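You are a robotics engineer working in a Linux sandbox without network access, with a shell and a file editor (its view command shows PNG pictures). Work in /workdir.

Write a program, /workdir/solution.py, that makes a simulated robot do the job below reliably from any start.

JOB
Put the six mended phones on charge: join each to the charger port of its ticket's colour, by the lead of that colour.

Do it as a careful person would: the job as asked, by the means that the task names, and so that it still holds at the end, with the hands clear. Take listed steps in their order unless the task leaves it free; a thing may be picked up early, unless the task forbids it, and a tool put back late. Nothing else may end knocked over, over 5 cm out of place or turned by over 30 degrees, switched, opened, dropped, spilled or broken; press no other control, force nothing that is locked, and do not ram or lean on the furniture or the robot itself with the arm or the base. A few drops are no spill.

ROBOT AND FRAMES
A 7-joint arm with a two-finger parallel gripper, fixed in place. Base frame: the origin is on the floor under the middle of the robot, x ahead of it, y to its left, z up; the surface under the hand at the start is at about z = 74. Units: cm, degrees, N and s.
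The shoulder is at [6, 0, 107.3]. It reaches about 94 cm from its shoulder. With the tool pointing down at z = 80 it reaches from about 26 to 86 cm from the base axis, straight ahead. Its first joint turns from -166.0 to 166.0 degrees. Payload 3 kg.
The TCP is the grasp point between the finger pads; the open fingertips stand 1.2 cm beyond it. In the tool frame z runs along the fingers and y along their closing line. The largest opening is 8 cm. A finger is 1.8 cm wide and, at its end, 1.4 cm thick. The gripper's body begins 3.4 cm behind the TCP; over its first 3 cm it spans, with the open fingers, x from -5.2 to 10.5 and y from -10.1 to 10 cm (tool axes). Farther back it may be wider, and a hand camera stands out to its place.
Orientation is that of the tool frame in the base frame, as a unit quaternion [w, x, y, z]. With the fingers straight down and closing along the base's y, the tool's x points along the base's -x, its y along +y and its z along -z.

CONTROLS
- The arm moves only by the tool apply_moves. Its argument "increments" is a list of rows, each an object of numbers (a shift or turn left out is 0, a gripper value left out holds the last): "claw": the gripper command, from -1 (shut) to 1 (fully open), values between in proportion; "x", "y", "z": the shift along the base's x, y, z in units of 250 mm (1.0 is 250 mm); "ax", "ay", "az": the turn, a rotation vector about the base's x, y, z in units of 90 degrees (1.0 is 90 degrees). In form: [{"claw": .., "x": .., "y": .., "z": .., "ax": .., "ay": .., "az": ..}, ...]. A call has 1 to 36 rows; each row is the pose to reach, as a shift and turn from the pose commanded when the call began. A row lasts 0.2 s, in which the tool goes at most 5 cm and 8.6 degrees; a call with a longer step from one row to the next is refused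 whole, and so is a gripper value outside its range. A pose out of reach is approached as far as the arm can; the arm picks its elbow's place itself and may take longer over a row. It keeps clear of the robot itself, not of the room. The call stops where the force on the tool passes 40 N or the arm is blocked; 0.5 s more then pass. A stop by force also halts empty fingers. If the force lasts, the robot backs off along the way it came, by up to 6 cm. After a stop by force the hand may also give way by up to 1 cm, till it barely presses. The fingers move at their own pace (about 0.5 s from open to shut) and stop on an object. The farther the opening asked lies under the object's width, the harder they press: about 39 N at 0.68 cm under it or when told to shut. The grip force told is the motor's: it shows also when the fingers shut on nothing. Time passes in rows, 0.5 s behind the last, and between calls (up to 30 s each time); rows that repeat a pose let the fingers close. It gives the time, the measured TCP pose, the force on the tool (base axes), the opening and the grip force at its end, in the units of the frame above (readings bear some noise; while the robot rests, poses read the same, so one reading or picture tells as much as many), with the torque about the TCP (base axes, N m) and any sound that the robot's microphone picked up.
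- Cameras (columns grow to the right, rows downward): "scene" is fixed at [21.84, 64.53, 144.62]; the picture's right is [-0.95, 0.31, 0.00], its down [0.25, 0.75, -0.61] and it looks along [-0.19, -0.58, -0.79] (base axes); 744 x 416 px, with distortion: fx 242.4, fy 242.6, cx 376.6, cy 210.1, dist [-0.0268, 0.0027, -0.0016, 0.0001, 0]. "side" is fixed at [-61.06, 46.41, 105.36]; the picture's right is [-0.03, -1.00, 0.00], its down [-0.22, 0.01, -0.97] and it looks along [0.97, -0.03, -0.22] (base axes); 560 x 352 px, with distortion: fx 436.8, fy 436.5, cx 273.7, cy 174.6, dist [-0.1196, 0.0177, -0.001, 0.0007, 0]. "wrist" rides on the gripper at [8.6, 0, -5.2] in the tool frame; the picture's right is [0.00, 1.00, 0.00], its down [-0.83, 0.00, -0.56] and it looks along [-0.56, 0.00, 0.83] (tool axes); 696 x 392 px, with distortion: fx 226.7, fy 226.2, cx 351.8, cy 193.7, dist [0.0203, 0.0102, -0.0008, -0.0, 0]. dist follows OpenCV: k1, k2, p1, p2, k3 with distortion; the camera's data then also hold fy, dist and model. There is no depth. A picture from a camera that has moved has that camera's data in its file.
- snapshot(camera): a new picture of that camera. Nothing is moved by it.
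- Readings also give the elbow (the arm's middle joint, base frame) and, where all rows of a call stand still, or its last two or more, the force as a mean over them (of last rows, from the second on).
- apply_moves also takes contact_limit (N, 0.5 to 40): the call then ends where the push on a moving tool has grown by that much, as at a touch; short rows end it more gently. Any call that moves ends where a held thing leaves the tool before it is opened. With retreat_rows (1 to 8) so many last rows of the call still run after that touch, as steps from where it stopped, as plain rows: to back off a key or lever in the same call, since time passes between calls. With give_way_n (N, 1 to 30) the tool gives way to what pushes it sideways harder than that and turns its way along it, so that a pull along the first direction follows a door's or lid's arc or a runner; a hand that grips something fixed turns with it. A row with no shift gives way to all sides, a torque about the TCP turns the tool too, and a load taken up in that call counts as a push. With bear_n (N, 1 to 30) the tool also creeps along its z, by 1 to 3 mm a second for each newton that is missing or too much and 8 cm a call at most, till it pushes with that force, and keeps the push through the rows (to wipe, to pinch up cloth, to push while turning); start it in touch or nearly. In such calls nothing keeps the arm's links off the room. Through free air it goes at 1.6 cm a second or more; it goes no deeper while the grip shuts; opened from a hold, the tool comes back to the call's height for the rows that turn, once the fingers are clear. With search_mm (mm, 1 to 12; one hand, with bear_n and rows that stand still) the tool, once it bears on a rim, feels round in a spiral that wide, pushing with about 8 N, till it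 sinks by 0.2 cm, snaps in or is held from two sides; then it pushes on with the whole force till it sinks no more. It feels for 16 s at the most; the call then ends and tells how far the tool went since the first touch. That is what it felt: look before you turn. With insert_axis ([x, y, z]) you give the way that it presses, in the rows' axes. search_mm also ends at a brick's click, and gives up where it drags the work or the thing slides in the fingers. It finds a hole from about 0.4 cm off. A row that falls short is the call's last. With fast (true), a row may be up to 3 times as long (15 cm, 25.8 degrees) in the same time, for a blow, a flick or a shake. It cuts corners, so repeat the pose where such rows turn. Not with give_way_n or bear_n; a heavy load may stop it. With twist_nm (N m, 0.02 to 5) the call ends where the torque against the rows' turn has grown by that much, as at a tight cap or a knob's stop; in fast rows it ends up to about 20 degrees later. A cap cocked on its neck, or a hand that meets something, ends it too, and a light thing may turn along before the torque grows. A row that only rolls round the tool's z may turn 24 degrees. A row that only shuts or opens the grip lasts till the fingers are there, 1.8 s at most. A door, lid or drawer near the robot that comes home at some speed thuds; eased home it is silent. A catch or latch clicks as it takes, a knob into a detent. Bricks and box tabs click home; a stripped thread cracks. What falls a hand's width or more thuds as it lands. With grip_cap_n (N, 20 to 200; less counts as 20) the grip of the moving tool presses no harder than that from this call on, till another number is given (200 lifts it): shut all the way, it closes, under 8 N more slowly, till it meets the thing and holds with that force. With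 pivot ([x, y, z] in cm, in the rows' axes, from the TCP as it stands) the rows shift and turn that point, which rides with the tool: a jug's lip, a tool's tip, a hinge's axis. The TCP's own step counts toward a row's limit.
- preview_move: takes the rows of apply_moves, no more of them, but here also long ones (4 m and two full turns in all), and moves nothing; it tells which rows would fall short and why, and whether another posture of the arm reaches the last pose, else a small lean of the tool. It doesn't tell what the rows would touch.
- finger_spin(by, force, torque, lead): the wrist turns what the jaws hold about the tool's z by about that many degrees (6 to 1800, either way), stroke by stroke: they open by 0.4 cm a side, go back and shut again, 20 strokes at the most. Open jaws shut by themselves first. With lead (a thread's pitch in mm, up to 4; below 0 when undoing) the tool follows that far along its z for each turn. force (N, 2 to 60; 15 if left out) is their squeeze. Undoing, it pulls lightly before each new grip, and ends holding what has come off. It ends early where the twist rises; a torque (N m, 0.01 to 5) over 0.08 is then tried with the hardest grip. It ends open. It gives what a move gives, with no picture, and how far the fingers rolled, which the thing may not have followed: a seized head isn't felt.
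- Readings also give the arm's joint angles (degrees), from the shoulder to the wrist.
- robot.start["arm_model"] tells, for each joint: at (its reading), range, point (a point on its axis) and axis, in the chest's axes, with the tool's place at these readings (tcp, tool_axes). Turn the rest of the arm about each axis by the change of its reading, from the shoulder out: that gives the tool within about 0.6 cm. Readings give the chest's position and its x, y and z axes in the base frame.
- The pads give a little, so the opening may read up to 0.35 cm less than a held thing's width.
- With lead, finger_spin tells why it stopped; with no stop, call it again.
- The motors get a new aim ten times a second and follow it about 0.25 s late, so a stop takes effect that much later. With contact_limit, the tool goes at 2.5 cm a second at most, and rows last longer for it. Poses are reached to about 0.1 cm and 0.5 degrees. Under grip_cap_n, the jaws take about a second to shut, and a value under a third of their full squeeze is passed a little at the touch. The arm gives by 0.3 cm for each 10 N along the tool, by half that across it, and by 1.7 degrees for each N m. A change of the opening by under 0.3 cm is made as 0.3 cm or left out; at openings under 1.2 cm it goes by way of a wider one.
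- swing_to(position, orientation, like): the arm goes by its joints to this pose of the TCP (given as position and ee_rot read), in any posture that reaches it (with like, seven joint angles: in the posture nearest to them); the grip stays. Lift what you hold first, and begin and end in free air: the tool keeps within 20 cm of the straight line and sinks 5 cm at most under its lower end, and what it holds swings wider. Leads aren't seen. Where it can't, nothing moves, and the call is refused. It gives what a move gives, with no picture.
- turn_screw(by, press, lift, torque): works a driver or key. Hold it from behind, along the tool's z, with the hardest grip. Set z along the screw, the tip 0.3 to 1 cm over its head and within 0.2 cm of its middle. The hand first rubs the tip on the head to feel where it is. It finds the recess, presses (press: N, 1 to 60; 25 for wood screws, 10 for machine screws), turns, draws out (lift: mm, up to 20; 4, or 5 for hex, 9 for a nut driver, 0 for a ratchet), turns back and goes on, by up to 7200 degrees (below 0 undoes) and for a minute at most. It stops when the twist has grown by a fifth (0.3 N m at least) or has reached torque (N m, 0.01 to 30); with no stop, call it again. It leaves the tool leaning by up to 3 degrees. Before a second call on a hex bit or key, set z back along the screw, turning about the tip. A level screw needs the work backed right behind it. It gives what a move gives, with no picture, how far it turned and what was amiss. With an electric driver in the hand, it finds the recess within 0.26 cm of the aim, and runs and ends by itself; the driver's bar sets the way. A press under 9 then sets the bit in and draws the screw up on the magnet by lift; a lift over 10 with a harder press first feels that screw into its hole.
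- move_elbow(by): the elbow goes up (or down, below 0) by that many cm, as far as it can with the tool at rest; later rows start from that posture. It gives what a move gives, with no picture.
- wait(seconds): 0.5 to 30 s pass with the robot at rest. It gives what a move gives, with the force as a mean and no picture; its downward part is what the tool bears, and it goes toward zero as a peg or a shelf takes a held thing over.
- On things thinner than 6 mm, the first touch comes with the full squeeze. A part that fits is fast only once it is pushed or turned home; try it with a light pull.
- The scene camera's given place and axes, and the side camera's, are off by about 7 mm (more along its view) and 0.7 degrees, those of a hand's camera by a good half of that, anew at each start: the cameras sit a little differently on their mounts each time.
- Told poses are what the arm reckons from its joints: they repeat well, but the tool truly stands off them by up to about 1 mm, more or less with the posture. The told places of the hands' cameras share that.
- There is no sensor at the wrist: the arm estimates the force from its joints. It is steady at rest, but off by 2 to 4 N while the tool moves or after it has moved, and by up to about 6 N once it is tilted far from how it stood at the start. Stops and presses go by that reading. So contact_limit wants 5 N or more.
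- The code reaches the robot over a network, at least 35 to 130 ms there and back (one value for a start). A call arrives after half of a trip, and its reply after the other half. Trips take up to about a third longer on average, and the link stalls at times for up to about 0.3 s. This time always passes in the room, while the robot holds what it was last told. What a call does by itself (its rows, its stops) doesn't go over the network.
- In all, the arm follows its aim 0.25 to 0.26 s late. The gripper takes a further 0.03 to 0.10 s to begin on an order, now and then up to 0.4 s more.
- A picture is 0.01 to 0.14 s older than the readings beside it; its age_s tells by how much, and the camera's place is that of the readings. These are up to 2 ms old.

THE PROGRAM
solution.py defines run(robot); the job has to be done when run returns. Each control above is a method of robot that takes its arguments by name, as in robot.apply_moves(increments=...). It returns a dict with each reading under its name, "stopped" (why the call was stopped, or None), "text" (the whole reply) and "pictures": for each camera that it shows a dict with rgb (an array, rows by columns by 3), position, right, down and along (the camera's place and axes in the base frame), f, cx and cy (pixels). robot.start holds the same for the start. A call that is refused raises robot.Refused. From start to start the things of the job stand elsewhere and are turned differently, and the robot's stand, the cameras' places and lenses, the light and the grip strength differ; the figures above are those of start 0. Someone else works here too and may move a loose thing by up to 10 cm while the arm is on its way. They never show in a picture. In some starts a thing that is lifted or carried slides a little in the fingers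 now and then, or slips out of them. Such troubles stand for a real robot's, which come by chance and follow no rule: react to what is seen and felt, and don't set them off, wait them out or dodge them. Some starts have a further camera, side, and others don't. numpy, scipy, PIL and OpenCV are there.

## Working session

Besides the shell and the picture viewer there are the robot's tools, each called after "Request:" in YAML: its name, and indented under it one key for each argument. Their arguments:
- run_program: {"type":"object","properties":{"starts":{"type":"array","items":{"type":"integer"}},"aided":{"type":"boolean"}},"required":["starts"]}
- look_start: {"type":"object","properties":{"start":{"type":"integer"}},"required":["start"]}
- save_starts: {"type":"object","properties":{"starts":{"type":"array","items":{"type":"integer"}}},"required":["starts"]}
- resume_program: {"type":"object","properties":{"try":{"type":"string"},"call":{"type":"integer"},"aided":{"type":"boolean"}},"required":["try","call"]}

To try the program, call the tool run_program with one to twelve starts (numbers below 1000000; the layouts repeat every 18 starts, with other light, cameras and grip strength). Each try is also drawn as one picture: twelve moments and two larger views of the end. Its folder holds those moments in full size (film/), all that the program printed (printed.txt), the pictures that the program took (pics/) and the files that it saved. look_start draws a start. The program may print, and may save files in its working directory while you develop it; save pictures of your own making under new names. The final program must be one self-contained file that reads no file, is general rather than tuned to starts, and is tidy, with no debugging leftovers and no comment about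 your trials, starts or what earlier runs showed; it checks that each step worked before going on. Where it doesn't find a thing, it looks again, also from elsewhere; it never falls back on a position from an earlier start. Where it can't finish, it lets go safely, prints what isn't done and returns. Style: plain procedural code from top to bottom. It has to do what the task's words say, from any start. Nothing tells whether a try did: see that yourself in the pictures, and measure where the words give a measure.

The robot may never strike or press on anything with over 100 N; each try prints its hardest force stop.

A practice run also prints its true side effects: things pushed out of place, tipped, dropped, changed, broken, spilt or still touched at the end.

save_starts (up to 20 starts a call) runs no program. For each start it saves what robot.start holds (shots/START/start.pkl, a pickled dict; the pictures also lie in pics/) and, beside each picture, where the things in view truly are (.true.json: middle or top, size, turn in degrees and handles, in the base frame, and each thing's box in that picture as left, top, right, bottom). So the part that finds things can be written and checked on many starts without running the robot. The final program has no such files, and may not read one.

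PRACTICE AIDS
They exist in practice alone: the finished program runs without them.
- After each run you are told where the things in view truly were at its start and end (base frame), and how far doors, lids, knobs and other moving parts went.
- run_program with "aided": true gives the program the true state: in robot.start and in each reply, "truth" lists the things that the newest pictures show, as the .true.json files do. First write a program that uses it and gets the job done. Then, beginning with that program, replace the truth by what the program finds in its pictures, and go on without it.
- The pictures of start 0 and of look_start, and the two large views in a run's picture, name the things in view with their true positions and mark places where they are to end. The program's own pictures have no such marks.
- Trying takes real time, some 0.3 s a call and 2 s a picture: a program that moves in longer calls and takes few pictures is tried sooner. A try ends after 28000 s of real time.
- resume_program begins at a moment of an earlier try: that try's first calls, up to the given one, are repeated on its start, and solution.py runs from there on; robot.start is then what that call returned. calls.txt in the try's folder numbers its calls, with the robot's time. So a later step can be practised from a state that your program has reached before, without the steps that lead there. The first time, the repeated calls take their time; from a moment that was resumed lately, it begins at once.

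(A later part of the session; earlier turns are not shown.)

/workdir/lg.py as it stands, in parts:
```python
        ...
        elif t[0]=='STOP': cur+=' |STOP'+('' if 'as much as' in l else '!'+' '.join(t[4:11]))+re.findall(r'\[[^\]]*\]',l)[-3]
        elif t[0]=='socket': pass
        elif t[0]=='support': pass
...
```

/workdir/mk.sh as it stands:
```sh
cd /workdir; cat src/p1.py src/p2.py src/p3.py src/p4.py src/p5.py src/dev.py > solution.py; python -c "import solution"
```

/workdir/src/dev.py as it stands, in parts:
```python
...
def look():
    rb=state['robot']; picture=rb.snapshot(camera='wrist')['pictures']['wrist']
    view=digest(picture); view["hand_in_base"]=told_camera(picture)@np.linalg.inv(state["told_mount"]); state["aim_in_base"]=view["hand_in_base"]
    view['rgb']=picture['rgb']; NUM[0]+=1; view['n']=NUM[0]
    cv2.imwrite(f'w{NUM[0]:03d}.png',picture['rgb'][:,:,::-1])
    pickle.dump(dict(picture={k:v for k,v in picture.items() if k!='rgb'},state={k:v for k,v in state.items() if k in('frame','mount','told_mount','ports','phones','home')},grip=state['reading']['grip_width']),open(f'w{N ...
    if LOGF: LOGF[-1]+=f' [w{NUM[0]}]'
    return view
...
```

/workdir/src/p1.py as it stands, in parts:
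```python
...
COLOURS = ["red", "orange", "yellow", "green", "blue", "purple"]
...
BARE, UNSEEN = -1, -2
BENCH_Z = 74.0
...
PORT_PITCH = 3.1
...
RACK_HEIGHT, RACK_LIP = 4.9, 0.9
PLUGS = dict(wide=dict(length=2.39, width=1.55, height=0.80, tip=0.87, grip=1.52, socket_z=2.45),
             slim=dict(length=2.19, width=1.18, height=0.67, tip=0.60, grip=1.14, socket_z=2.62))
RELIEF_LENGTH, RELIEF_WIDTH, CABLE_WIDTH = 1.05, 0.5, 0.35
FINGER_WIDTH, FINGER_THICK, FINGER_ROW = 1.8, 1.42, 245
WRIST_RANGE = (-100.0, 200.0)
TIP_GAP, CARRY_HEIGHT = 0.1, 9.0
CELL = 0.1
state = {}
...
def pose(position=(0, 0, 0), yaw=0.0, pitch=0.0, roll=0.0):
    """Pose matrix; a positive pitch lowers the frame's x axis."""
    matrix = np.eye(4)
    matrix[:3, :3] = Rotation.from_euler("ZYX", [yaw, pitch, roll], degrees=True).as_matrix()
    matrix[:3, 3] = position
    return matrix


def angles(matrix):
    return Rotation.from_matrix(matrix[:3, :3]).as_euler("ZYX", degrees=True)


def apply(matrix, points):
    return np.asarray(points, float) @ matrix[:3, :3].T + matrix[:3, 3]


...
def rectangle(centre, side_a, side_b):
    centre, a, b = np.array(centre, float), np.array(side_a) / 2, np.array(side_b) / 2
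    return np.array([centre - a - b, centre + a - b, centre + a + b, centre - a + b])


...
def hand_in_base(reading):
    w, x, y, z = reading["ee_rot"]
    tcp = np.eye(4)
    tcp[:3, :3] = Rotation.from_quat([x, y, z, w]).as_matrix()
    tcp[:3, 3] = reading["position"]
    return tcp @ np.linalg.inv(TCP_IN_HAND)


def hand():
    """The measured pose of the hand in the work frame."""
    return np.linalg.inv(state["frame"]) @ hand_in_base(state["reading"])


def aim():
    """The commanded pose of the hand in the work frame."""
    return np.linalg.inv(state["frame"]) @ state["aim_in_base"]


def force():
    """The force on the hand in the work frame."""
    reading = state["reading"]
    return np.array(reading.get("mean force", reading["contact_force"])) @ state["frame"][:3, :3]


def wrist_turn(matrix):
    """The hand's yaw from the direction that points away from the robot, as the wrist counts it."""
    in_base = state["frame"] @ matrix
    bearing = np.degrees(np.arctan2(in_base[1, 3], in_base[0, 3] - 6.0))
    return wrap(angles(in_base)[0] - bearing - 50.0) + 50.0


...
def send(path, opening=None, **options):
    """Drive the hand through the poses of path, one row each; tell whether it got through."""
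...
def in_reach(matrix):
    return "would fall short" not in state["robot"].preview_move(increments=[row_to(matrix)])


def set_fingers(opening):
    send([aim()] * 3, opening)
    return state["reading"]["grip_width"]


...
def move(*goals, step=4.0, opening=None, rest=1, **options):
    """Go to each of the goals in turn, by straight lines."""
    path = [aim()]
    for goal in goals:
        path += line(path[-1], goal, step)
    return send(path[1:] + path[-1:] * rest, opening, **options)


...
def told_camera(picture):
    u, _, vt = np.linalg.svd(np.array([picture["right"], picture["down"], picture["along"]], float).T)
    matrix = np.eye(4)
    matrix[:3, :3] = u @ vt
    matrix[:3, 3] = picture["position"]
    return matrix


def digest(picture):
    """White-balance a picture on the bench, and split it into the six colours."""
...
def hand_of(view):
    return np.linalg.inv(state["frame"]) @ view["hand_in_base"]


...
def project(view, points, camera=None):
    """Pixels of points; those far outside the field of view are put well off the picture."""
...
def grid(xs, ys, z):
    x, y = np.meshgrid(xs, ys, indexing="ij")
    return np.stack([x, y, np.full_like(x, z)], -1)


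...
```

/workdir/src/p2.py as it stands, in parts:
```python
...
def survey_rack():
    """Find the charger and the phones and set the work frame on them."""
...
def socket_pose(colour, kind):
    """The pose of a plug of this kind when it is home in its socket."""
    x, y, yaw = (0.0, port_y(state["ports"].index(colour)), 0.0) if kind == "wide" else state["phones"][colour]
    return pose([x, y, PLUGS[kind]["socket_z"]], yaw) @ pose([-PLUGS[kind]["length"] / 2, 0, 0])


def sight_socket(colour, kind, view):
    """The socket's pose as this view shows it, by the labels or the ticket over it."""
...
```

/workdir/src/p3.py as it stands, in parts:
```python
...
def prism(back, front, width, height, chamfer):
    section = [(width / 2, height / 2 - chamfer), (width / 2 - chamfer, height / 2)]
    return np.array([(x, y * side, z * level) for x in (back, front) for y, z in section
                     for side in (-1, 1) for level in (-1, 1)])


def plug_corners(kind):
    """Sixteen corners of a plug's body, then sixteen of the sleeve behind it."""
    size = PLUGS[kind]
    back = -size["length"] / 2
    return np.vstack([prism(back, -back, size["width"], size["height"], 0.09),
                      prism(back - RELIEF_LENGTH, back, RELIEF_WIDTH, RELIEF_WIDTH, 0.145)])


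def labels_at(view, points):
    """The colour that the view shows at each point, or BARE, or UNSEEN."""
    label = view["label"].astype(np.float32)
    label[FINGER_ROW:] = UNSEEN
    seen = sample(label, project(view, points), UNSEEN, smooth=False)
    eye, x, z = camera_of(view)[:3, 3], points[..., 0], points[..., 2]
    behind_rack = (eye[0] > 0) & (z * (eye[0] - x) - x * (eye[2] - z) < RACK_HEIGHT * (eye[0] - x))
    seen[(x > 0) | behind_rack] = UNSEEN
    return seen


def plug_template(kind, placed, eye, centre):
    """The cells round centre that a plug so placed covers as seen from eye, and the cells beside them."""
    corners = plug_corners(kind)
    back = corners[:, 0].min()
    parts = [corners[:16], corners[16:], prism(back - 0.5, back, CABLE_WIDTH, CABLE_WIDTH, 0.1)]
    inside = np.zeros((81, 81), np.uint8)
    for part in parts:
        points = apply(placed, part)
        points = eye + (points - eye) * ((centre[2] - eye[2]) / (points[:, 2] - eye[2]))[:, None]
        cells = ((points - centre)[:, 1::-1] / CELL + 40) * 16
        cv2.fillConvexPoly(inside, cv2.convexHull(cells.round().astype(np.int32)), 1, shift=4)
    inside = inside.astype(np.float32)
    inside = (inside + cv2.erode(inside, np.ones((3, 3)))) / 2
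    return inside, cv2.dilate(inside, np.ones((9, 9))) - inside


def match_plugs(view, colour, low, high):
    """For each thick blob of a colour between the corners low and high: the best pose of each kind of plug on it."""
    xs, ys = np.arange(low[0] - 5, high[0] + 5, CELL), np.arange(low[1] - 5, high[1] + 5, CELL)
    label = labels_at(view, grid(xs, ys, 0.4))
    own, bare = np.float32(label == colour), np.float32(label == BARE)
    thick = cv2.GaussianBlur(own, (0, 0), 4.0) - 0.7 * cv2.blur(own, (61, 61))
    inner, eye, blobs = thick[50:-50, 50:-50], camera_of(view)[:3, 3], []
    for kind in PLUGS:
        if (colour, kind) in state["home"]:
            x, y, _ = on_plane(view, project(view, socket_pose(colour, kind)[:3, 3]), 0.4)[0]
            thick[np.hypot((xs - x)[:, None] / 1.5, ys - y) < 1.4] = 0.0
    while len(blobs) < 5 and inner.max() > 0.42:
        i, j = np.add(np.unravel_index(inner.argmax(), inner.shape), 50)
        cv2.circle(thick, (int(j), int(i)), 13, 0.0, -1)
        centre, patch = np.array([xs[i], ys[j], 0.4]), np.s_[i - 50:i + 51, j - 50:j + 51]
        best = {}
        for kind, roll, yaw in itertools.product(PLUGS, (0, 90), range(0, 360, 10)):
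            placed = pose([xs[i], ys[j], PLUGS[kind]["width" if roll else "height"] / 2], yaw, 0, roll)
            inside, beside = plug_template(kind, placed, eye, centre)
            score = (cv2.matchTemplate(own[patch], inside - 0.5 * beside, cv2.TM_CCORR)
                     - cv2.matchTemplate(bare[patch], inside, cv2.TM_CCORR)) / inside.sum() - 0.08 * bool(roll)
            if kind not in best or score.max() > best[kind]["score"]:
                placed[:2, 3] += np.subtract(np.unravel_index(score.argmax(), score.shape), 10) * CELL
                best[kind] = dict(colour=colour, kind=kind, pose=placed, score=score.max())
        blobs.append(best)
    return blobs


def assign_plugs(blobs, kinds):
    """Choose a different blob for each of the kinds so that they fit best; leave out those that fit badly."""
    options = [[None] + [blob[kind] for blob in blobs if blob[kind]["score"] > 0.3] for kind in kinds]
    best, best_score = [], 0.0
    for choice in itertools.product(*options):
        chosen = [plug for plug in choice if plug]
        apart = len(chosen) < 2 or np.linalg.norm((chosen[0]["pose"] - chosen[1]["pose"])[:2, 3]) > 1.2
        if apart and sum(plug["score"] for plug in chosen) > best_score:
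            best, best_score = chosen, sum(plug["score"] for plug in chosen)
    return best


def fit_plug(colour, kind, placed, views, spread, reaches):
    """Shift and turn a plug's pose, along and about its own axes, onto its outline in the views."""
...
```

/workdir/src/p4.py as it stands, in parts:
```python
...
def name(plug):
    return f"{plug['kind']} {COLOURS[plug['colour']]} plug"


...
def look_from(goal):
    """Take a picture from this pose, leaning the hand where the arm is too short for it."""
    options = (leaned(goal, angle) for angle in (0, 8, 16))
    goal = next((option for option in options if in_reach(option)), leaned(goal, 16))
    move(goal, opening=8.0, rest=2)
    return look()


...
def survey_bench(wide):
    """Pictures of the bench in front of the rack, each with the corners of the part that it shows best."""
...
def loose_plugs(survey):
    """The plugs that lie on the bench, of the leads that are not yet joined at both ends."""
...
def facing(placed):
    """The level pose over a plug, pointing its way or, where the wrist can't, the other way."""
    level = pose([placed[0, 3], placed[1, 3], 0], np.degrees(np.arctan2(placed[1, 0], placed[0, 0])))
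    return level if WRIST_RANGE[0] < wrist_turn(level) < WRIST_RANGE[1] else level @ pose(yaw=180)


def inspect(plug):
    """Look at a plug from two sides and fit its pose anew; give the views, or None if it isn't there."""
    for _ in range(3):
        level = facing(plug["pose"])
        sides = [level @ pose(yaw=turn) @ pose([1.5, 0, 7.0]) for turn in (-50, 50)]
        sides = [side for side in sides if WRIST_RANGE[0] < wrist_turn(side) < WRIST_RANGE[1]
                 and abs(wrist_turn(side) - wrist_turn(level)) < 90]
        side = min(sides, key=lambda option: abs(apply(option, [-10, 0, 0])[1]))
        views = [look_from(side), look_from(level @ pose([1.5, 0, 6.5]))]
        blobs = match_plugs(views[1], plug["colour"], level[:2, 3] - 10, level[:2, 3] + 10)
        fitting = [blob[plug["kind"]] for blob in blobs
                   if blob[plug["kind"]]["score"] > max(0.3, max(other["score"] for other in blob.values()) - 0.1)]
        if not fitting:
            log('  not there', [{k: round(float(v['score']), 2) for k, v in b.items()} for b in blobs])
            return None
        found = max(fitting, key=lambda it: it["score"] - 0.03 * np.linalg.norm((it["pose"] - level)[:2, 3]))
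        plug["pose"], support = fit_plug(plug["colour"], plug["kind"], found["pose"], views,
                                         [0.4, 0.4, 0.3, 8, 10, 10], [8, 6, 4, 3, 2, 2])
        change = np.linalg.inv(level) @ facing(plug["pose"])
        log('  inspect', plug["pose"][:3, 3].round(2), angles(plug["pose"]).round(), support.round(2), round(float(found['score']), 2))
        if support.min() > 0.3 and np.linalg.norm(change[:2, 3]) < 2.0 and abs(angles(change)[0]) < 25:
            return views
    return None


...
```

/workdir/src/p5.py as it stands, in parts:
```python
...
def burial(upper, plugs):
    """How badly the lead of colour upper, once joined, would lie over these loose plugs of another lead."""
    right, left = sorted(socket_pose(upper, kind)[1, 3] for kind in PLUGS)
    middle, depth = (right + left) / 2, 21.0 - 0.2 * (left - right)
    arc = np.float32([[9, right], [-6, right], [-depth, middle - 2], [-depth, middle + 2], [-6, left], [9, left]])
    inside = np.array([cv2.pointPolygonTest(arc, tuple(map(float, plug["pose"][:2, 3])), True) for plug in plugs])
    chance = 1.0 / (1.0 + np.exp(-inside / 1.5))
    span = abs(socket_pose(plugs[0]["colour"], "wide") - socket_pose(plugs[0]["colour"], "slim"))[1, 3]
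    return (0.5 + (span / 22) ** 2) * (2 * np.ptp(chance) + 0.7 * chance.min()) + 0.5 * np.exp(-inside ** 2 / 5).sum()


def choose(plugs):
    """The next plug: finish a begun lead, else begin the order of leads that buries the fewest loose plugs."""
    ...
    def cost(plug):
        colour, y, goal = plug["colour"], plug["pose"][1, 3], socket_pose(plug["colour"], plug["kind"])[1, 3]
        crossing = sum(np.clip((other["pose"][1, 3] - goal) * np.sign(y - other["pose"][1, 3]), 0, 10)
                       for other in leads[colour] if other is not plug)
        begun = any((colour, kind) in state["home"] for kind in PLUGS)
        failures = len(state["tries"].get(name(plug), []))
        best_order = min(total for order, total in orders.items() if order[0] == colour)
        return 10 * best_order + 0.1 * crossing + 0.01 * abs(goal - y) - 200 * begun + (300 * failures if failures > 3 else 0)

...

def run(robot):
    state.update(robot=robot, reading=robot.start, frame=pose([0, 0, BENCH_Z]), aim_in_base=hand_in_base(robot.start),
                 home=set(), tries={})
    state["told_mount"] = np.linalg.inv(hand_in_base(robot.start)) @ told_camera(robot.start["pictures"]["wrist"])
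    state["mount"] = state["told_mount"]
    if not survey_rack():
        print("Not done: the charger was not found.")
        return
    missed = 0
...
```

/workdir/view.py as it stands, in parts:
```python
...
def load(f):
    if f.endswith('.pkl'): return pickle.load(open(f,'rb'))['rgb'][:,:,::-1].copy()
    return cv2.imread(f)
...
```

View /workdir/v/a.png

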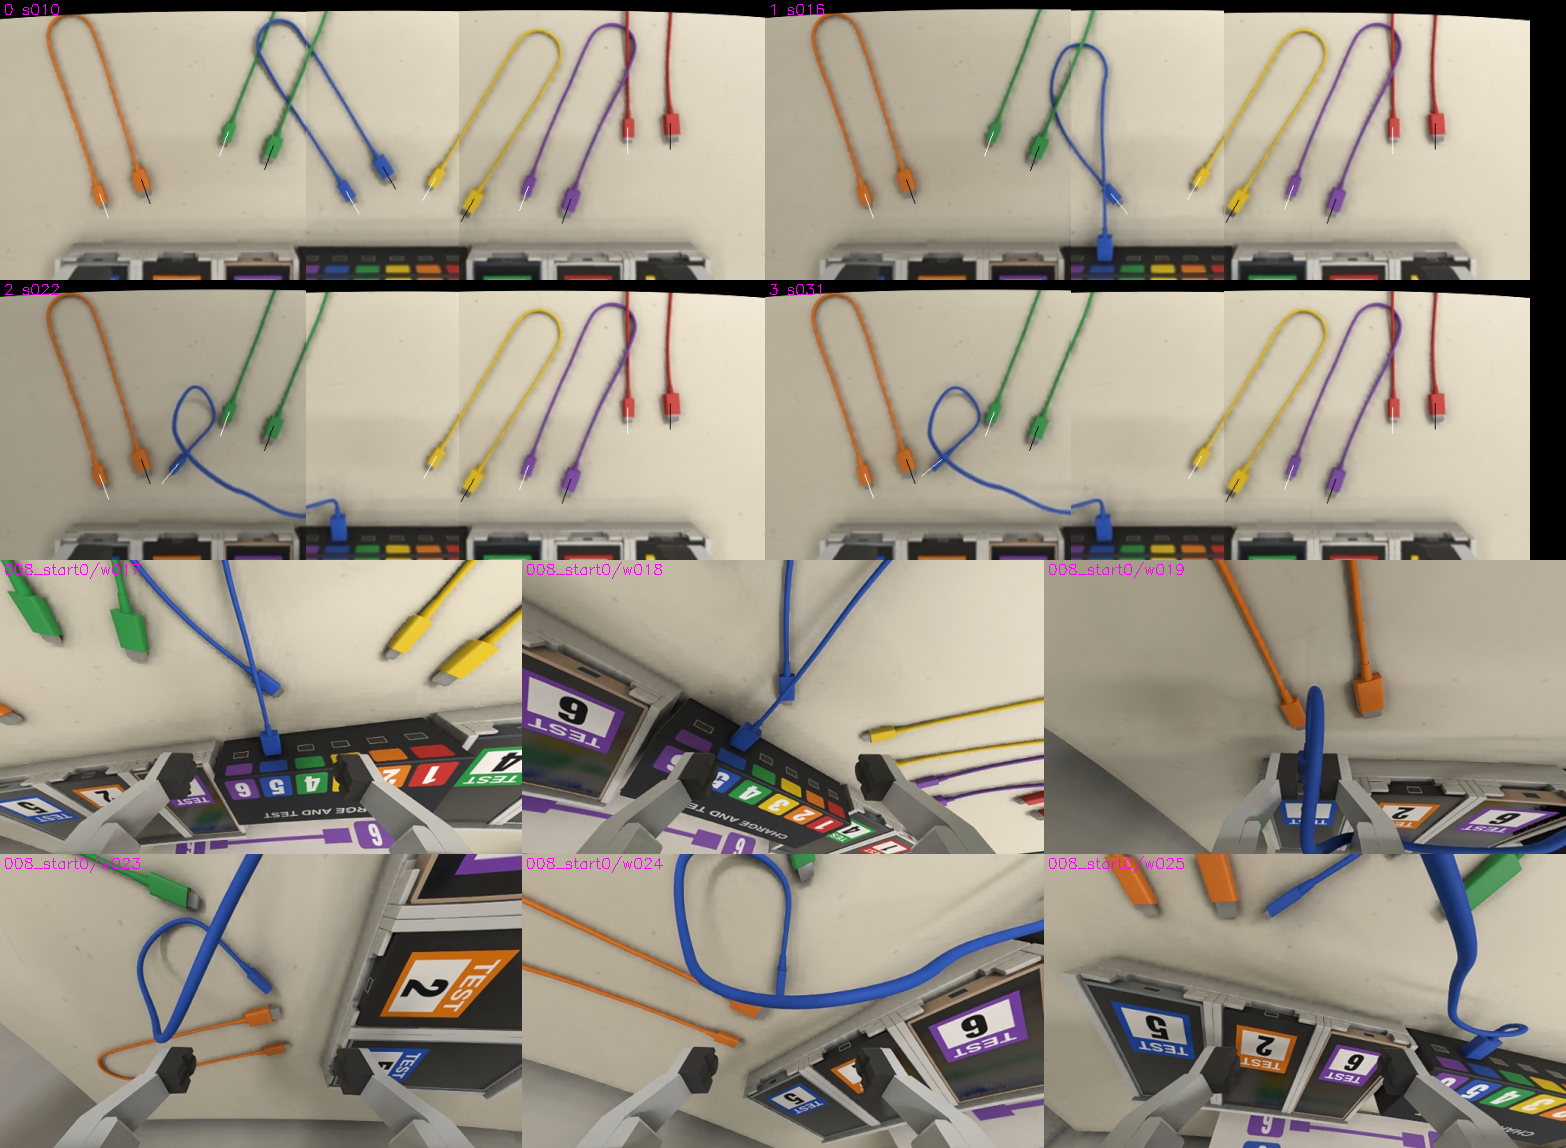

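```bash
cd /workdir && mkdir -p old && cp -r src old/src_008 && python - <<'EOF'
import re
p=open('src/p3.py').read()
p=p.replace('''def labels_at(view, points):''','''def plug_parts(kind, margin=0.0):
    """The corners of a plug's body, of its sleeve and of the start of its cable."""
    corners = plug_corners(kind)
    back = corners[:, 0].min()
    parts = [corners[:16], corners[16:], prism(back - 0.5, back, CABLE_WIDTH, CABLE_WIDTH, 0.1)]
    return [part + margin * np.sign(part - part.mean(0)) for part in parts]


def without(view, plugs, margin):
    """The view with these plugs blotted out."""
    label = view["label"].copy()
    for plug in plugs:
        for part in plug_parts(plug["kind"], margin):
            pixels = project(view, apply(plug["pose"], part)).round().astype(np.int32)
            cv2.fillConvexPoly(label, cv2.convexHull(pixels), UNSEEN)
    return dict(view, label=label)


def seated_plugs():
    return [dict(colour=colour, kind=kind, pose=socket_pose(colour, kind)) for colour, kind in sorted(state["home"])]


def labels_at(view, points):''')
p=p.replace('''    corners = plug_corners(kind)
    back = corners[:, 0].min()
    parts = [corners[:16], corners[16:], prism(back - 0.5, back, CABLE_WIDTH, CABLE_WIDTH, 0.1)]
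    inside = np.zeros((81, 81), np.uint8)
    for part in parts:''','''    inside = np.zeros((81, 81), np.uint8)
    for part in plug_parts(kind):''')
p=p.replace('''    label = labels_at(view, grid(xs, ys, 0.4))
''','''    label = labels_at(without(view, [it for it in seated_plugs() if it["colour"] == colour], 0.25), grid(xs, ys, 0.4))
''')
a=p.index('    for kind in PLUGS:\n        if (colour, kind) in state["home"]'); b=p.index('    while len(blobs) < 5')
p=p[:a]+p[b:]
p=p.replace('''        best = {}
        for kind, roll''','''        doubt = 0.15 * sum(np.linalg.norm(place - centre[:2]) < 1.5 for place in state["mistaken"][colour])
        best = {}
        for kind, roll''')
p=p.replace('''/ inside.sum() - 0.08 * bool(roll)
''','''/ inside.sum() - 0.08 * bool(roll)
''')
p=p.replace('''best[kind] = dict(colour=colour, kind=kind, pose=placed, score=score.max())''','''best[kind] = dict(colour=colour, kind=kind, pose=placed, score=score.max(), doubt=doubt)''')
p=p.replace('''        if apart and sum(plug["score"] for plug in chosen) > best_score:
            best, best_score = chosen, sum(plug["score"] for plug in chosen)''','''        score = sum(max(plug["score"] - plug["doubt"], 0.01) for plug in chosen)
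        if apart and score > best_score:
            best, best_score = chosen, score''')
open('src/p3.py','w').write(p)

p=open('src/p4.py').read()
a=p.index('def inspect(plug)'); 
head=p[:a]
body='''def look_twice(level):
    """Two close pictures of a level pose on the bench: one from the side, one from behind."""
    sides = [level @ pose(yaw=turn) @ pose([1.5, 0, 7.5]) for turn in (-50, 50)]
    sides = [side for side in sides if WRIST_RANGE[0] < wrist_turn(side) < WRIST_RANGE[1]
             and abs(wrist_turn(side) - wrist_turn(level)) < 90]
    side = min(sides, key=lambda option: abs(apply(option, [-10, 0, 0])[1]))
    return [look_from(side), look_from(level @ pose([1.5, 0, 7.0]))]


def inspect(plug):
    """Look at a plug from close by and fit its pose anew; give the views, or None if it isn't there."""
    for _ in range(2):
        level = facing(plug["pose"])
        views = look_twice(level)
        blobs = match_plugs(views[1], plug["colour"], level[:2, 3] - 10, level[:2, 3] + 10)
        fitting = [blob[plug["kind"]] for blob in blobs
                   if blob[plug["kind"]]["score"] > max(0.3, max(other["score"] for other in blob.values()) - 0.1)]
        if not fitting:
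            log('  not there', [{k: round(float(v['score']), 2) for k, v in b.items()} for b in blobs])
            break
        found = max(fitting, key=lambda it: it["score"] - 0.03 * np.linalg.norm((it["pose"] - level)[:2, 3]))
        level_fit = pose([*found["pose"][:2, 3], PLUGS[plug["kind"]]["height"] / 2], angles(found["pose"])[0])
        fits = [fit_plug(plug["colour"], plug["kind"], level_fit @ pose([0, 0, lift], roll=roll), views,
                         [0.4, 0.4, 0.3, 8, 10, 10], [8, 6, 4, 3, 2, 2])
                for lift, roll in [(0.0, 0), (0.35, 90), (0.4, 45), (0.4, -45), (0.7, 0)]]
        plug["pose"], support = max(fits, key=lambda it: it[1].sum())
        change = np.linalg.inv(level) @ facing(plug["pose"])
        log('  inspect', plug["pose"][:3, 3].round(2), angles(plug["pose"]).round(), support.round(2), round(float(found['score']), 2), [round(float(f[1].sum()),2) for f in fits])
        if support.min() > 0.3 and np.linalg.norm(change[:2, 3]) < 2.0 and abs(angles(change)[0]) < 25:
            return views
    state["mistaken"][plug["colour"]].append(level[:2, 3])
    return None


def obstacles(plug, views, level, others):
    """Maps in a level frame near a plug: where anything stands, and where strands other than its own cable do."""
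    xs, ys = np.arange(-70, 71) * CELL, np.arange(-45, 46) * CELL
    taken, foreign = np.zeros((2, len(xs), len(ys)), bool)
    besides = [without(view, [plug], 0.12) for view in views]
    for z in np.arange(0.2, 3.7, 0.3):
        points = apply(level, grid(xs, ys, z))
        first, second = (labels_at(view, points) for view in views)
        solid = (first == second) & (first >= 0)
        if z < 0.3:
            solid |= (first != BARE) & (second != BARE) & (np.maximum(first, second) >= 0)
        taken |= solid
        foreign |= solid & (first != plug["colour"]) & (second != plug["colour"])
        if z > plug["pose"][2, 3] + 0.9:
            foreign |= solid & np.any([labels_at(view, points) >= 0 for view in besides], 0)
    cells = apply(level, grid(xs, ys, 0.0))
    for other in [plug] + others + seated_plugs():
        local, size = apply(np.linalg.inv(other["pose"]), cells + [0, 0, other["pose"][2, 3]]), PLUGS[other["kind"]]
        body = ((np.abs(local[..., 0] - size["tip"] / 2) < (size["length"] + size["tip"]) / 2)
                & (np.abs(local[..., 1]) < size["width"] / 2 - 0.1) & (np.abs(local[..., 2]) < 0.5))
        taken |= body
        foreign |= body & (other is not plug)
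    return np.float32(taken) + 10.0 * (cells[..., 0] > -RACK_LIP), np.float32(foreign)


def area(image, back, front, right, left):
    """The sum of a map from obstacles() over a rectangle, in square cm."""
    i, k, j, m = np.round(np.array([back, front, right, left]) / CELL).astype(int) + [70, 71, 45, 46]
    return float(image[max(i, 0):max(k, 0), max(j, 0):max(m, 0)].sum()) * CELL ** 2


def finger_area(image, first, last, side, opening, margin):
    """What the two fingers cover on their way along the plug from first to last."""
    back, front = min(first, last) - FINGER_WIDTH / 2 - margin, max(first, last) + FINGER_WIDTH / 2 + margin
    inner, outer = opening / 2 - margin, opening / 2 + FINGER_THICK + margin
    return area(image, back, front, side + inner, side + outer) + area(image, back, front, side - outer, side - inner)


def plan_grasp(level, taken, foreign, width, holds, entries):
    """Choose where along a level pose the fingers come down, and where they close after sliding there."""
    misses = [apply(np.linalg.inv(level), place) for place in state["misses"]]
    best = None
    for (rank, hold), play in itertools.product(enumerate(holds), (0.55, 0.9, 1.3)):
        opening = width + play
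        for entry in np.r_[hold, entries]:
            pushed = finger_area(taken, entry, hold, 0.0, opening, 0.0)
            caught = area(foreign, hold - 1.0, hold + 1.0, -opening / 2, opening / 2)
            base = (pushed + 8.0 * caught + 0.15 * rank + 0.2 * abs(play - 0.9) + 0.4 * abs(entry - hold)
                    + 1.5 * sum(np.hypot(x - entry, y) < 0.8 for x, y, _ in misses))
            for gap, side in [(opening, 0.0), (opening, 0.15), (opening, -0.15), (1.25, 0.0), (0.0, 0.0)]:
                cost = (base + 10.0 * finger_area(taken, entry, entry, side, gap, 0.05)
                        + 1.5 * finger_area(taken, entry, entry, side, gap, 0.2) + 0.3 * (gap != opening) + 0.3 * abs(side))
                if best is None or cost < best["cost"]:
                    best = dict(cost=cost, hold=hold, opening=opening, entry=entry, gap=gap, side=side)
    return dict(best, level=level)


def plan_plug_grasp(plug, views, others):
    size, level = PLUGS[plug["kind"]], facing(plug["pose"])
    way = np.sign(level[:3, 0] @ plug["pose"][:3, 0])
    width = abs(plug["pose"][2, 2]) * size["width"] + abs(plug["pose"][2, 1]) * size["height"]
    taken, foreign = obstacles(plug, views, level, others)
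    plan = plan_grasp(level, taken, foreign, width, way * (size["length"] / 2 - np.array([1.4, 1.7, 2.0])),
                      way * np.arange(-2.75, 3.6, 0.25))
    ahead = sorted([plan["hold"], way * (size["length"] / 2 + size["tip"])])
    plan["draw_back"] = -2.5 * way * (area(foreign, *ahead, -width / 2, width / 2) > 0.08)
    log('  plan', {k: round(float(v), 2) for k, v in plan.items() if k != 'level'}, 'way', way)
    dump('obst', taken, foreign, plan)
    return plan


def hand_is_clear(matrix):
    """Whether the hand's body stays off the bench and the rack."""
    underside = np.vstack([grid(np.linspace(-5.2, 5.2, 5), np.linspace(-10, 10, 11), 4.6).reshape(-1, 3),
                           [[-10.4, -2.2, 5.2], [-10.4, 2.2, 5.2]]])
    x, y, z = apply(matrix, underside).T
    floor = np.where(x < -0.5, 1.0, np.where(np.abs(y) < 3.3 * PORT_PITCH, RACK_HEIGHT, 3.9))
    return bool((z > floor).all())


def low_pose(level, lean, tilt, opening):
    """The hand's pose over a level pose, pitched by lean and tilted back from the rack, with its fingers at the bench."""
    matrix = level @ pose(pitch=-lean)
    matrix[:3, :3] = pose(pitch=-tilt)[:3, :3] @ matrix[:3, :3]
    tips = rectangle([0, 0, 0], [FINGER_WIDTH, 0, 0], [0, opening + 2 * FINGER_THICK, 0])
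    matrix[2, 3] += TIP_GAP - apply(matrix, tips)[:, 2].min()
    return matrix


def needed_lean(colour, kind):
    """The least lean of the hand at which the arm reaches this socket with room to push."""
    beyond = pose([0.8, 0, -0.4]) @ socket_pose(colour, kind)
    return next((lean for lean in range(3, 21, 3) if in_reach(beyond @ pose(pitch=-lean))), 21)


# ---------------------------------------------------------------- taking, carrying and plugging in

def close_on(plan, leans):
    """Bring the fingers down as planned and shut them; give the opening, or 0 if they did not get there."""
    level = plan["level"]
    options = (low_pose(level @ pose([plan["hold"], 0, 0]), lean, tilt, plan["opening"])
               for lean in leans for tilt in (0, 3, 6))
    grasp = next((option for option in options if hand_is_clear(option) and in_reach(option)), None)
    state["misses"].append(apply(level, [plan["entry"], 0, 0]))
    if grasp is None:
        return 0.0

    def along(x, y=0.0, z=0.0):
        return pose(level[:3, :3] @ [x - plan["hold"], y, z]) @ grasp

    move(along(plan["entry"], plan["side"], 6.0), along(plan["entry"], plan["side"], 3.5), opening=plan["gap"], rest=2)
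    move(along(plan["entry"], plan["side"]), step=0.5, contact_limit=7)
    if hand()[2, 3] > grasp[2, 3] + 0.25:
        return 0.0
    if plan["entry"] != plan["hold"] or plan["side"]:
        move(along(plan["entry"]), opening=plan["opening"], rest=2)
        if not move(grasp, step=0.5, contact_limit=8):
            return 0.0
    grip = set_fingers(0.0)
    log('  grip', grip, hand()[:3, 3].round(2), force().round(1))
    return grip


def let_go(play):
    """Open the fingers a little and lift them off."""
    set_fingers(max(state["reading"]["grip_width"] + play, 1.3))
    move(pose([0, 0, 3.5]) @ aim(), step=0.7, rest=0, contact_limit=12)


def take(plug, plan):
    """Grip a plug from above and lift it; give its pose in the hand, or None with the hand empty."""
    size, least = PLUGS[plug["kind"]], needed_lean(plug["colour"], plug["kind"])
    grip = close_on(plan, (least, max(least, 12), 20, 3, -10))
    rolled = abs(plug["pose"][2, 1])
    if not (0.55 < grip < size["grip"] + 0.35 if rolled > 0.25 else abs(grip - size["grip"]) < 0.1):
        let_go(0.8)
        return None
    state["misses"].pop()
    held = np.linalg.inv(hand()) @ plug["pose"]
    yaw, pitch, roll = angles(held)
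    flat = abs(grip - size["grip"]) < 0.04
    held = pose([held[0, 3], 0, held[2, 3]], 180.0 * (abs(yaw) > 90), pitch, 0.0 if flat else roll)
    dump('grip', plug, held)
    if plan["draw_back"]:
        move(pose(plan["level"][:3, :3] @ [plan["draw_back"], 0, 0.05]) @ aim(), step=0.5, rest=0, contact_limit=8)
    move(pose([min(0.0, -4.5 - aim()[0, 3]), 0, 3.0]) @ aim(), step=1.0, rest=0, contact_limit=10)
    return held


def trace_cable(plug, view):
    """Level poses along the cable behind a plug, as far as the view shows it."""
    behind = grid(np.arange(-1.5, 0.0, 0.1), np.linspace(-0.15, 0.15, 3), 0.2)
    turns = np.arange(-30, 31, 5)
    here = pose([*apply(plug["pose"], [-PLUGS[plug["kind"]]["length"] / 2 - RELIEF_LENGTH, 0, 0])[:2], 0],
                angles(plug["pose"])[0])
    path = []
    while len(path) < 20:
        seen = np.array([labels_at(view, apply(here @ pose(yaw=turn), behind)).ravel() for turn in turns])
        best = np.argmax((seen == plug["colour"]).mean(1) + 0.5 * (seen >= 0).mean(1) - 0.004 * np.abs(turns))
        if np.mean(seen[best] < 0) > 0.6:
            break
        here = here @ pose(yaw=turns[best]) @ pose([-0.5, 0, 0])
        path.append(here)
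    return path


def drag_out(plug, others, worth):
    """Pinch a plug's cable where it lies free and draw the plug out to a clearer place, if that costs less than worth."""
    views = look_twice(facing(plug["pose"] @ pose([-5.0, 0, 0])))
    plans = []
    for count, spot in enumerate(trace_cable(plug, views[1])):
        taken, foreign = obstacles(plug, views, facing(spot), others)
        plan = plan_grasp(facing(spot), taken, foreign, CABLE_WIDTH + 0.35, [0.0], [])
        between = apply(spot, grid(np.linspace(-0.8, 0.8, 9), np.linspace(-0.1, 0.1, 3), 0.2))
        missing = max(np.mean(labels_at(view, between) == BARE) for view in views)
        plans.append(dict(plan, cost=plan["cost"] + 0.06 * count + 2.0 * missing, spot=spot))
    plan = min(plans, key=lambda it: it["cost"], default=None)
    log('  drag plans', [round(float(it["cost"]), 1) for it in plans], round(worth, 1))
    if plan is None or plan["cost"] > worth:
        return False
    pulls = []
    for turn in range(-75, 76, 25):
        way = plan["spot"] @ pose(yaw=turn)
        foreign = obstacles(plug, views, way, others)[1]
        for distance in (4.0, 6.0):
            shift = -distance * way[:3, 0]
            end = facing(pose(shift) @ plug["pose"])
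            clutter = area(obstacles(plug, views, end, others)[1], -2.0, 2.0, -2.6, 2.6)
            astray = max(end[0, 3] + 6.0, 0.0) + max(-22.0 - plan["spot"][0, 3] - shift[0], 0.0)
            pulls.append((area(foreign, -distance - 0.9, 0.0, -1.8, 1.8) + clutter + astray + 0.004 * abs(turn), shift))
    shift = min(pulls, key=lambda it: it[0])[1]
    log('  drag', plan["spot"][:2, 3].round(1), shift.round(1), round(min(it[0] for it in pulls), 1))
    dump('obst', *obstacles(plug, views, plan["level"], others), plan)
    if 0.15 < close_on(plan, (0, 10, 20)) < 0.6:
        move(pose(shift + [0, 0, 0.2]) @ aim(), step=0.5, contact_limit=8)
    let_go(0.9)
    return True


def carry(goal):
    """Lift what the hand holds, take it over and lower it to goal; tell whether the lead let it get there."""
    for top, limit in ((CARRY_HEIGHT, 9), (6.0, 12), (4.5, 15)):
        start = aim()
        height = np.clip(0.5 * np.linalg.norm((goal - start)[:2, 3]), 4.5, top)
        stations = [pose([0, 0, max(0.0, height - it[2, 3])]) @ it for it in (start, goal)]
        if move(*stations, goal, step=2.0, rest=2, contact_limit=limit):
            return True
        if state["reading"]["grip_width"] < 0.2:
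            break
    return False


def check_hold(plug, held, view):
    """The plug's pose in the hand as the view shows it, or None if it is not fit to be plugged in."""
    size = PLUGS[plug["kind"]]
    fits = [fit_plug(plug["colour"], plug["kind"], hand_of(view) @ held @ pose([slide, 0, 0]), [view],
                     [0.3, 0.1, 0.1, 2, 5, 5], [10, 7, 4, 3, 2, 2]) for slide in (0.0, 0.5, -0.5)]
    placed, support = max(fits, key=lambda it: it[1][0] + 0.1 * (it is fits[0]))
    seen = np.linalg.inv(hand_of(view)) @ placed
    nose = labels_at(view, apply(placed, grid(np.arange(0.0, size["length"] / 2 + size["tip"], 0.05),
                                              np.linspace(-0.3, 0.3, 7), size["height"] / 2)))
    covered = np.mean((nose >= 0) & (nose != plug["colour"]))
    log('  held', held[:3, 3].round(2), angles(held).round(1), '->', seen[:3, 3].round(2), angles(seen).round(1), support.round(2), 'cov', round(covered, 2), state["reading"]["grip_width"])
    seen = seen if support[0] > 0.35 else held
    if abs(state["reading"]["grip_width"] - size["grip"]) > 0.18 or abs(angles(seen)[2]) > 12:
        return None
    return seen if seen[0, 3] + size["length"] / 2 > FINGER_WIDTH / 2 + 0.1 else None


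def put_down(plug, held, survey):
    """Lay the held plug on a bare patch of the bench, towards its socket and where it has not lain yet."""
    xs, ys = np.arange(-26.0, 0.0, 0.2), np.arange(-40.0, 40.0, 0.2)
    seen = np.array([labels_at(view, grid(xs, ys, 0.2)) for view, _, _ in survey])
    busy = np.float32((seen >= 0).any(0) & (seen != plug["colour"]).all(0))
    places = grid(xs, ys, 0.0)

    def distance(matrix):
        return np.linalg.norm(places[..., :2] - matrix[:2, 3], axis=2)

    cost = 200 * cv2.blur(busy, (35, 35)) + 0.5 * distance(aim())
    cost += 0.6 * distance(pose([-9, 0, 0]) @ socket_pose(plug["colour"], plug["kind"]))
    cost += 100.0 * ((places[..., 0] > -7) | (places[..., 0] < -21) | (np.abs(places[..., 1]) > 33))
    for earlier in state["tries"][name(plug)]:
        cost += 3.0 * np.maximum(9.0 - distance(earlier), 0.0)
    other = (plug["colour"], "slim" if plug["kind"] == "wide" else "wide")
    if other in state["home"]:
        cost += 10.0 * np.maximum(distance(socket_pose(*other)) - 27.0, 0.0)
    place = places[np.unravel_index(cost.argmin(), cost.shape)]
    way = np.sign(held[0, 0])
    goal = low_pose(pose(place, 0.0 if way > 0 else 150.0), np.clip(way * angles(held)[1], -15, 20), 0, 1.5)
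    log('  put down', place.round(1))
    carry(pose([0, 0, 2.0]) @ goal)
    move(pose([0, 0, goal[2, 3] + 0.3 - aim()[2, 3]]) @ aim(), step=0.5, contact_limit=7)
    let_go(1.5)


def lower_between(goal):
    """Lower the hand to goal, feeling for the gap between the plugs on either side."""
    for side in (0.0, 0.2, -0.2, 0.4, -0.4):
        move(pose([0, side, 1.2]) @ goal, step=1.0, rest=0, contact_limit=10)
        move(pose([0, side, 0.0]) @ goal, step=0.4, rest=2, contact_limit=6)
        if hand()[2, 3] < goal[2, 3] + 0.08:
            break
        log('  landed', side, (hand() - goal)[:3, 3].round(2))
    move(goal, step=0.4, rest=2, contact_limit=12)


def push_home(plug, seated):
    """Push the held plug along its axis to the hand pose seated, and on till it snaps in."""
    size = PLUGS[plug["kind"]]
    clear = pose([-size["tip"] - 0.35, 0, 0]) @ seated
    lower_between(clear)
    rest = force()
    trace = []
    for depth in np.arange(-size["tip"] + 0.1, 1.3, 0.15):
        through = send([pose([depth, 0, 0]) @ seated] * 2)
        push, gap = rest - force(), (seated - hand())[0, 3]
        snapped = "snap" in state["reading"]["text"]
        trace.append((round(depth, 2), round(gap, 2), push.round().astype(int).tolist()))
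        if snapped or not through or push[0] > (22 if gap > size["tip"] - 0.2 else 32):
            break
    log('  push', snapped, rest.round(1), (hand() - seated)[:3, 3].round(2), ' '.join(f'{a}:{b}:{c}' for a, b, c in trace).replace(', ', ','))
    if snapped:
        move(pose(hand()[:3, 3] - aim()[:3, 3]) @ aim(), rest=2)
    else:
        move(clear, step=0.4)
    return snapped


def plug_in(plug, held):
    """Carry the held plug to its socket and push it home; tell whether it snapped in."""
    socket = socket_pose(plug["colour"], plug["kind"])
    for attempt in range(3):
        if not carry(pose([-4.0, 0, 1.3]) @ socket @ np.linalg.inv(held)):
            return False
        view = look()
        held = check_hold(plug, held, view)
        if held is None:
            return False
        socket = sight_socket(plug["colour"], plug["kind"], view)
        if push_home(plug, socket @ np.linalg.inv(held)):
            set_fingers(PLUGS[plug["kind"]]["grip"] + (0.33 if plug["kind"] == "wide" else 0.8))
            move(aim() @ pose([0, 0, 3.0]), step=0.5, rest=0)
            return True
    return False


'''
open('src/p4.py','w').write(head+body)

p=open('src/p5.py').read()
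p=p.replace('''    span = abs(socket_pose(plugs[0]["colour"], "wide") - socket_pose(plugs[0]["colour"], "slim"))[1, 3]
    return (0.5 + (span / 22) ** 2) * (2''','''    travel = np.mean([socket_pose(plugs[0]["colour"], kind)[1, 3] for kind in PLUGS]) - middle
    weight = 0.2 * ((left - right) / 20) ** 2 + (travel / 17.5) ** 2
    return weight * (2''')
p=p.replace('''+ 0.5 * np.exp(-inside ** 2 / 5).sum()''','''+ 0.2 * np.exp(-inside ** 2 / 5).sum()''')
p=p.replace('''        crossing = sum(np.clip((other["pose"][1, 3] - goal) * np.sign(y - other["pose"][1, 3]), 0, 10)
''','''        crossing = sum(np.clip(6 + (other["pose"][1, 3] - goal) * np.sign(y - other["pose"][1, 3]), 0, 20)
''')
a=p.index('def run(robot)')
p=p[:a]+'''def forget_pulled_plugs(survey):
    """Count a plug as loose again where the pictures show its socket empty."""
    for plug in seated_plugs():
        top = grid(np.linspace(-0.8, 0.8, 9), np.linspace(-0.4, 0.4, 5), PLUGS[plug["kind"]]["height"] / 2)
        seen = np.array([labels_at(view, apply(plug["pose"], top)) for view, _, _ in survey])
        if np.sum(seen == plug["colour"]) < np.sum(seen == BARE):
            log('  PULLED', name(plug), np.sum(seen == plug["colour"]), np.sum(seen == BARE))
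            state["home"].remove((plug["colour"], plug["kind"]))


def attend_to(plug, others, survey):
    """One go at a plug: draw it out if it is hemmed in, else take it and plug it in or lay it down better."""
    state["tries"].setdefault(name(plug), []).append(plug["pose"])
    views = inspect(plug)
    if not views:
        return
    plan = plan_plug_grasp(plug, views, others)
    if plan["cost"] > 2.5 and drag_out(plug, others, plan["cost"] - 1.0):
        return
    held = take(plug, plan)
    if held is None:
        return
    if held[0, 0] > 0 and abs(angles(held)[2]) < 20 and plug_in(plug, held):
        state["home"].add((plug["colour"], plug["kind"]))
    else:
        put_down(plug, held, survey)


def run(robot):
    state.update(robot=robot, reading=robot.start, frame=pose([0, 0, BENCH_Z]), aim_in_base=hand_in_base(robot.start),
                 home=set(), tries={}, misses=[], mistaken=[[] for _ in COLOURS])
    state["told_mount"] = np.linalg.inv(hand_in_base(robot.start)) @ told_camera(robot.start["pictures"]["wrist"])
    state["mount"] = state["told_mount"]
    if not survey_rack():
        print("Not done: the charger was not found.")
        return
    missed = 0
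    for turn in range(22):
        survey = survey_bench(wide=missed > 0)
        forget_pulled_plugs(survey)
        plugs = loose_plugs(survey)
        dump('survey', survey, plugs)
        missed = 0 if plugs else missed + 1
        if len(state["home"]) == 12 or missed > 2:
            break
        if plugs:
            plug = choose(plugs)
            log(turn, name(plug), 'of', len(plugs), plug["pose"][:3, 3].round(1), angles(plug["pose"]).round(), 't', state["reading"]["time_s"])
            attend_to(plug, [other for other in plugs if other is not plug], survey)
    print('home', len(state["home"]), 'turns', turn)
'''
open('src/p5.py','w').write(p)
EOF
sed -i "s/if k in('frame','mount','told_mount','ports','phones','home')/if k in('frame','mount','told_mount','ports','phones','home','tries','misses','mistaken')/" src/dev.py
sh mk.sh
cat > dl.py <<'EOF'
import json,glob,pickle,sys,time,os
for f in ('p1','p2','p3','p4','p5'): exec(open(f'/workdir/src/{f}.py').read(),globals())
def log(*a): print(*a)
def dump(*a): pass
def wview(run,n,setstate=True):
    d=pickle.load(open(f'/workdir/runs/{run}/w{n:03d}.pkl','rb')); pic=d['picture']; pic['rgb']=cv2.imread(f'/workdir/runs/{run}/w{n:03d}.png')[:,:,::-1].copy()
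    if setstate:
        state.update(tries={},misses=[],mistaken=[[] for _ in COLOURS]); state.update(d['state']); state['reading']=dict(grip_width=d['grip'])
    v=digest(pic); v['hand_in_base']=told_camera(pic)@np.linalg.inv(state['told_mount']); v['rgb']=pic['rgb']; v['n']=n
    return v
def wsurvey(run,n):
    V=[wview(run,k) for k in (n-2,n-1,n)]; out=[]
    for v in V:
        y=hand_of(v)[1,3]; r,l=(-48,-8) if y<-8 else (8,48) if y>8 else (-10,10)
        out.append((v,(-34,r),(-1,l)))
    return out
def snums(run): return sorted(int(f[-7:-4]) for f in glob.glob(f'/workdir/runs/{run}/s[0-9]*.png'))
EOF
cat > ord.py <<'EOF'
exec(open('dl.py').read())
for run in sys.argv[1:]:
    S=wsurvey(run,snums(run)[0]); plugs=loose_plugs(S); out=[]
    txt=' '.join(f"{COLOURS[p['colour']][0].upper()}{p['kind'][0]}({p['pose'][0,3]:.0f},{p['pose'][1,3]:.0f},{angles(p['pose'])[0]:.0f})" for p in sorted(plugs,key=lambda p:p['pose'][1,3]))
    while plugs:
        p=choose(plugs); out.append(COLOURS[p['colour']][0].upper()+p['kind'][0]); state['home'].add((p['colour'],p['kind'])); plugs=[q for q in plugs if q is not p]
    print(run,txt,'\n   ',' '.join(out))
EOF
python ord.py 007_start14 008_start{0,1,2,3,4,5}
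```

```text
007_start14 Os(-8,-36,-30) Ow(-6,-31,-20) Gs(-9,-24,-10) Gw(-9,-19,-10) Bs(-10,-11,10) Bw(-11,-6,0) Ys(-9,1,-10) Yw(-8,6,-10) Ps(-9,15,-10) Pw(-8,20,-10) Rs(-11,27,0) Rw(-11,32,0) 
    Ps Pw Rs Rw Yw Ys Gw Gs Ow Os Bw Bs
008_start0 Os(-6,-33,20) Ow(-8,-28,20) Gs(-13,-18,-20) Gw(-12,-13,-20) Bs(-6,-4,30) Bw(-9,-0,30) Ys(-8,6,-30) Yw(-6,11,-30) Ps(-7,17,-20) Pw(-6,22,-20) Rs(-14,29,0) Rw(-14,34,0) 
    Gw Gs Bs Bw Ps Pw Yw Ys Rs Rw Ow Os
008_start1 Os(-6,-26,-10) Ow(-5,-21,-20) Gs(-12,-19,-10) Gw(-11,-14,-10) Bs(-5,-10,20) Bw(-7,-6,20) Ys(-12,3,-30) Yw(-10,8,-20) Ps(-11,14,-10) Pw(-10,19,-10) Rs(-18,25,20) Rw(-19,30,20) 
    Gw Gs Bw Bs Ps Pw Yw Ys Rs Rw Ow Os
008_start2 Os(-5,-37,40) Ow(-8,-33,30) Gs(-6,-22,0) Gw(-6,-17,0) Bs(-8,-10,-10) Bw(-6,-5,-20) Ys(-4,1,30) Yw(-7,6,30) Ps(-10,19,-20) Pw(-8,24,-20) Rs(-5,31,20) Rw(-8,36,10) 
    Gw Gs Bw Bs Ps Pw Rs Rw Yw Ys Ow Os
008_start3 Os(-7,-29,10) Ow(-8,-24,10) Gs(-11,-20,20) Gw(-13,-15,20) Bs(-9,-5,-30) Bw(-7,-0,-30) Ys(-11,7,-20) Yw(-8,11,-10) Ps(-8,16,0) Pw(-8,22,0) Rs(-6,30,30) Rw(-9,34,30) 
    Bs Bw Ps Pw Rs Rw Yw Ys Gw Gs Ow Os
008_start4 Os(-5,-25,0) Gs(-15,-22,-20) Ow(-8,-19,-10) Gw(-13,-16,-20) Bs(-6,-8,-20) Bw(-4,-3,-20) Ys(-11,1,-30) Yw(-9,5,-20) Ps(-9,13,30) Pw(-10,18,20) Rs(-16,26,20) Rw(-18,30,20) 
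    Ps Pw Rs Rw Yw Ys Gw Gs Bs Bw Os Ow
008_start5 Os(-10,-37,10) Ow(-11,-32,10) Gs(-15,-20,0) Gw(-16,-14,10) Bs(-12,-6,30) Bw(-14,-1,30) Ys(-6,0,-20) Yw(-4,5,-20) Ps(-4,16,20) Pw(-7,21,20) Rs(-11,27,-10) Rw(-10,32,-10) 
    Ps Pw Rs Rw Yw Ys Gw Gs Bs Bw Ow Os
```

```bash
cd /workdir && sed -i 's/0.1 \* crossing + 0.01 \* abs(goal - y)/0.1 * crossing - 0.01 * abs(goal - y)/' src/p5.py && sh mk.sh && python ord.py 007_start14 008_start{0,1,2,3,4,5} | grep -v start
python - <<'EOF'
p=open('/workdir/lg.py').read()
p=p.replace("""        elif t[0]=='socket': pass""","""        elif t[0]=='drag' and t[1]=='plans': cur+=' |DP'+l[l.index('['):].replace(', ',' ')
        elif t[0]=='socket': pass""")
open('/workdir/lg.py','w').write(p)
EOF
```

```text
    Ps Pw Rs Rw Yw Ys Gw Gs Ow Os Bs Bw
    Gw Gs Bs Bw Ps Pw Yw Ys Ow Os Rs Rw
    Gw Gs Bs Bw Ps Pw Yw Ys Ow Os Rs Rw
    Gw Gs Bs Bw Ps Pw Rs Rw Yw Ys Ow Os
    Bs Bw Ps Pw Rs Rw Yw Ys Gw Gs Ow Os
    Ps Pw Rs Rw Yw Ys Gw Gs Bs Bw Ow Os
    Ps Pw Rs Rw Yw Ys Gw Gs Bs Bw Ow Os
```

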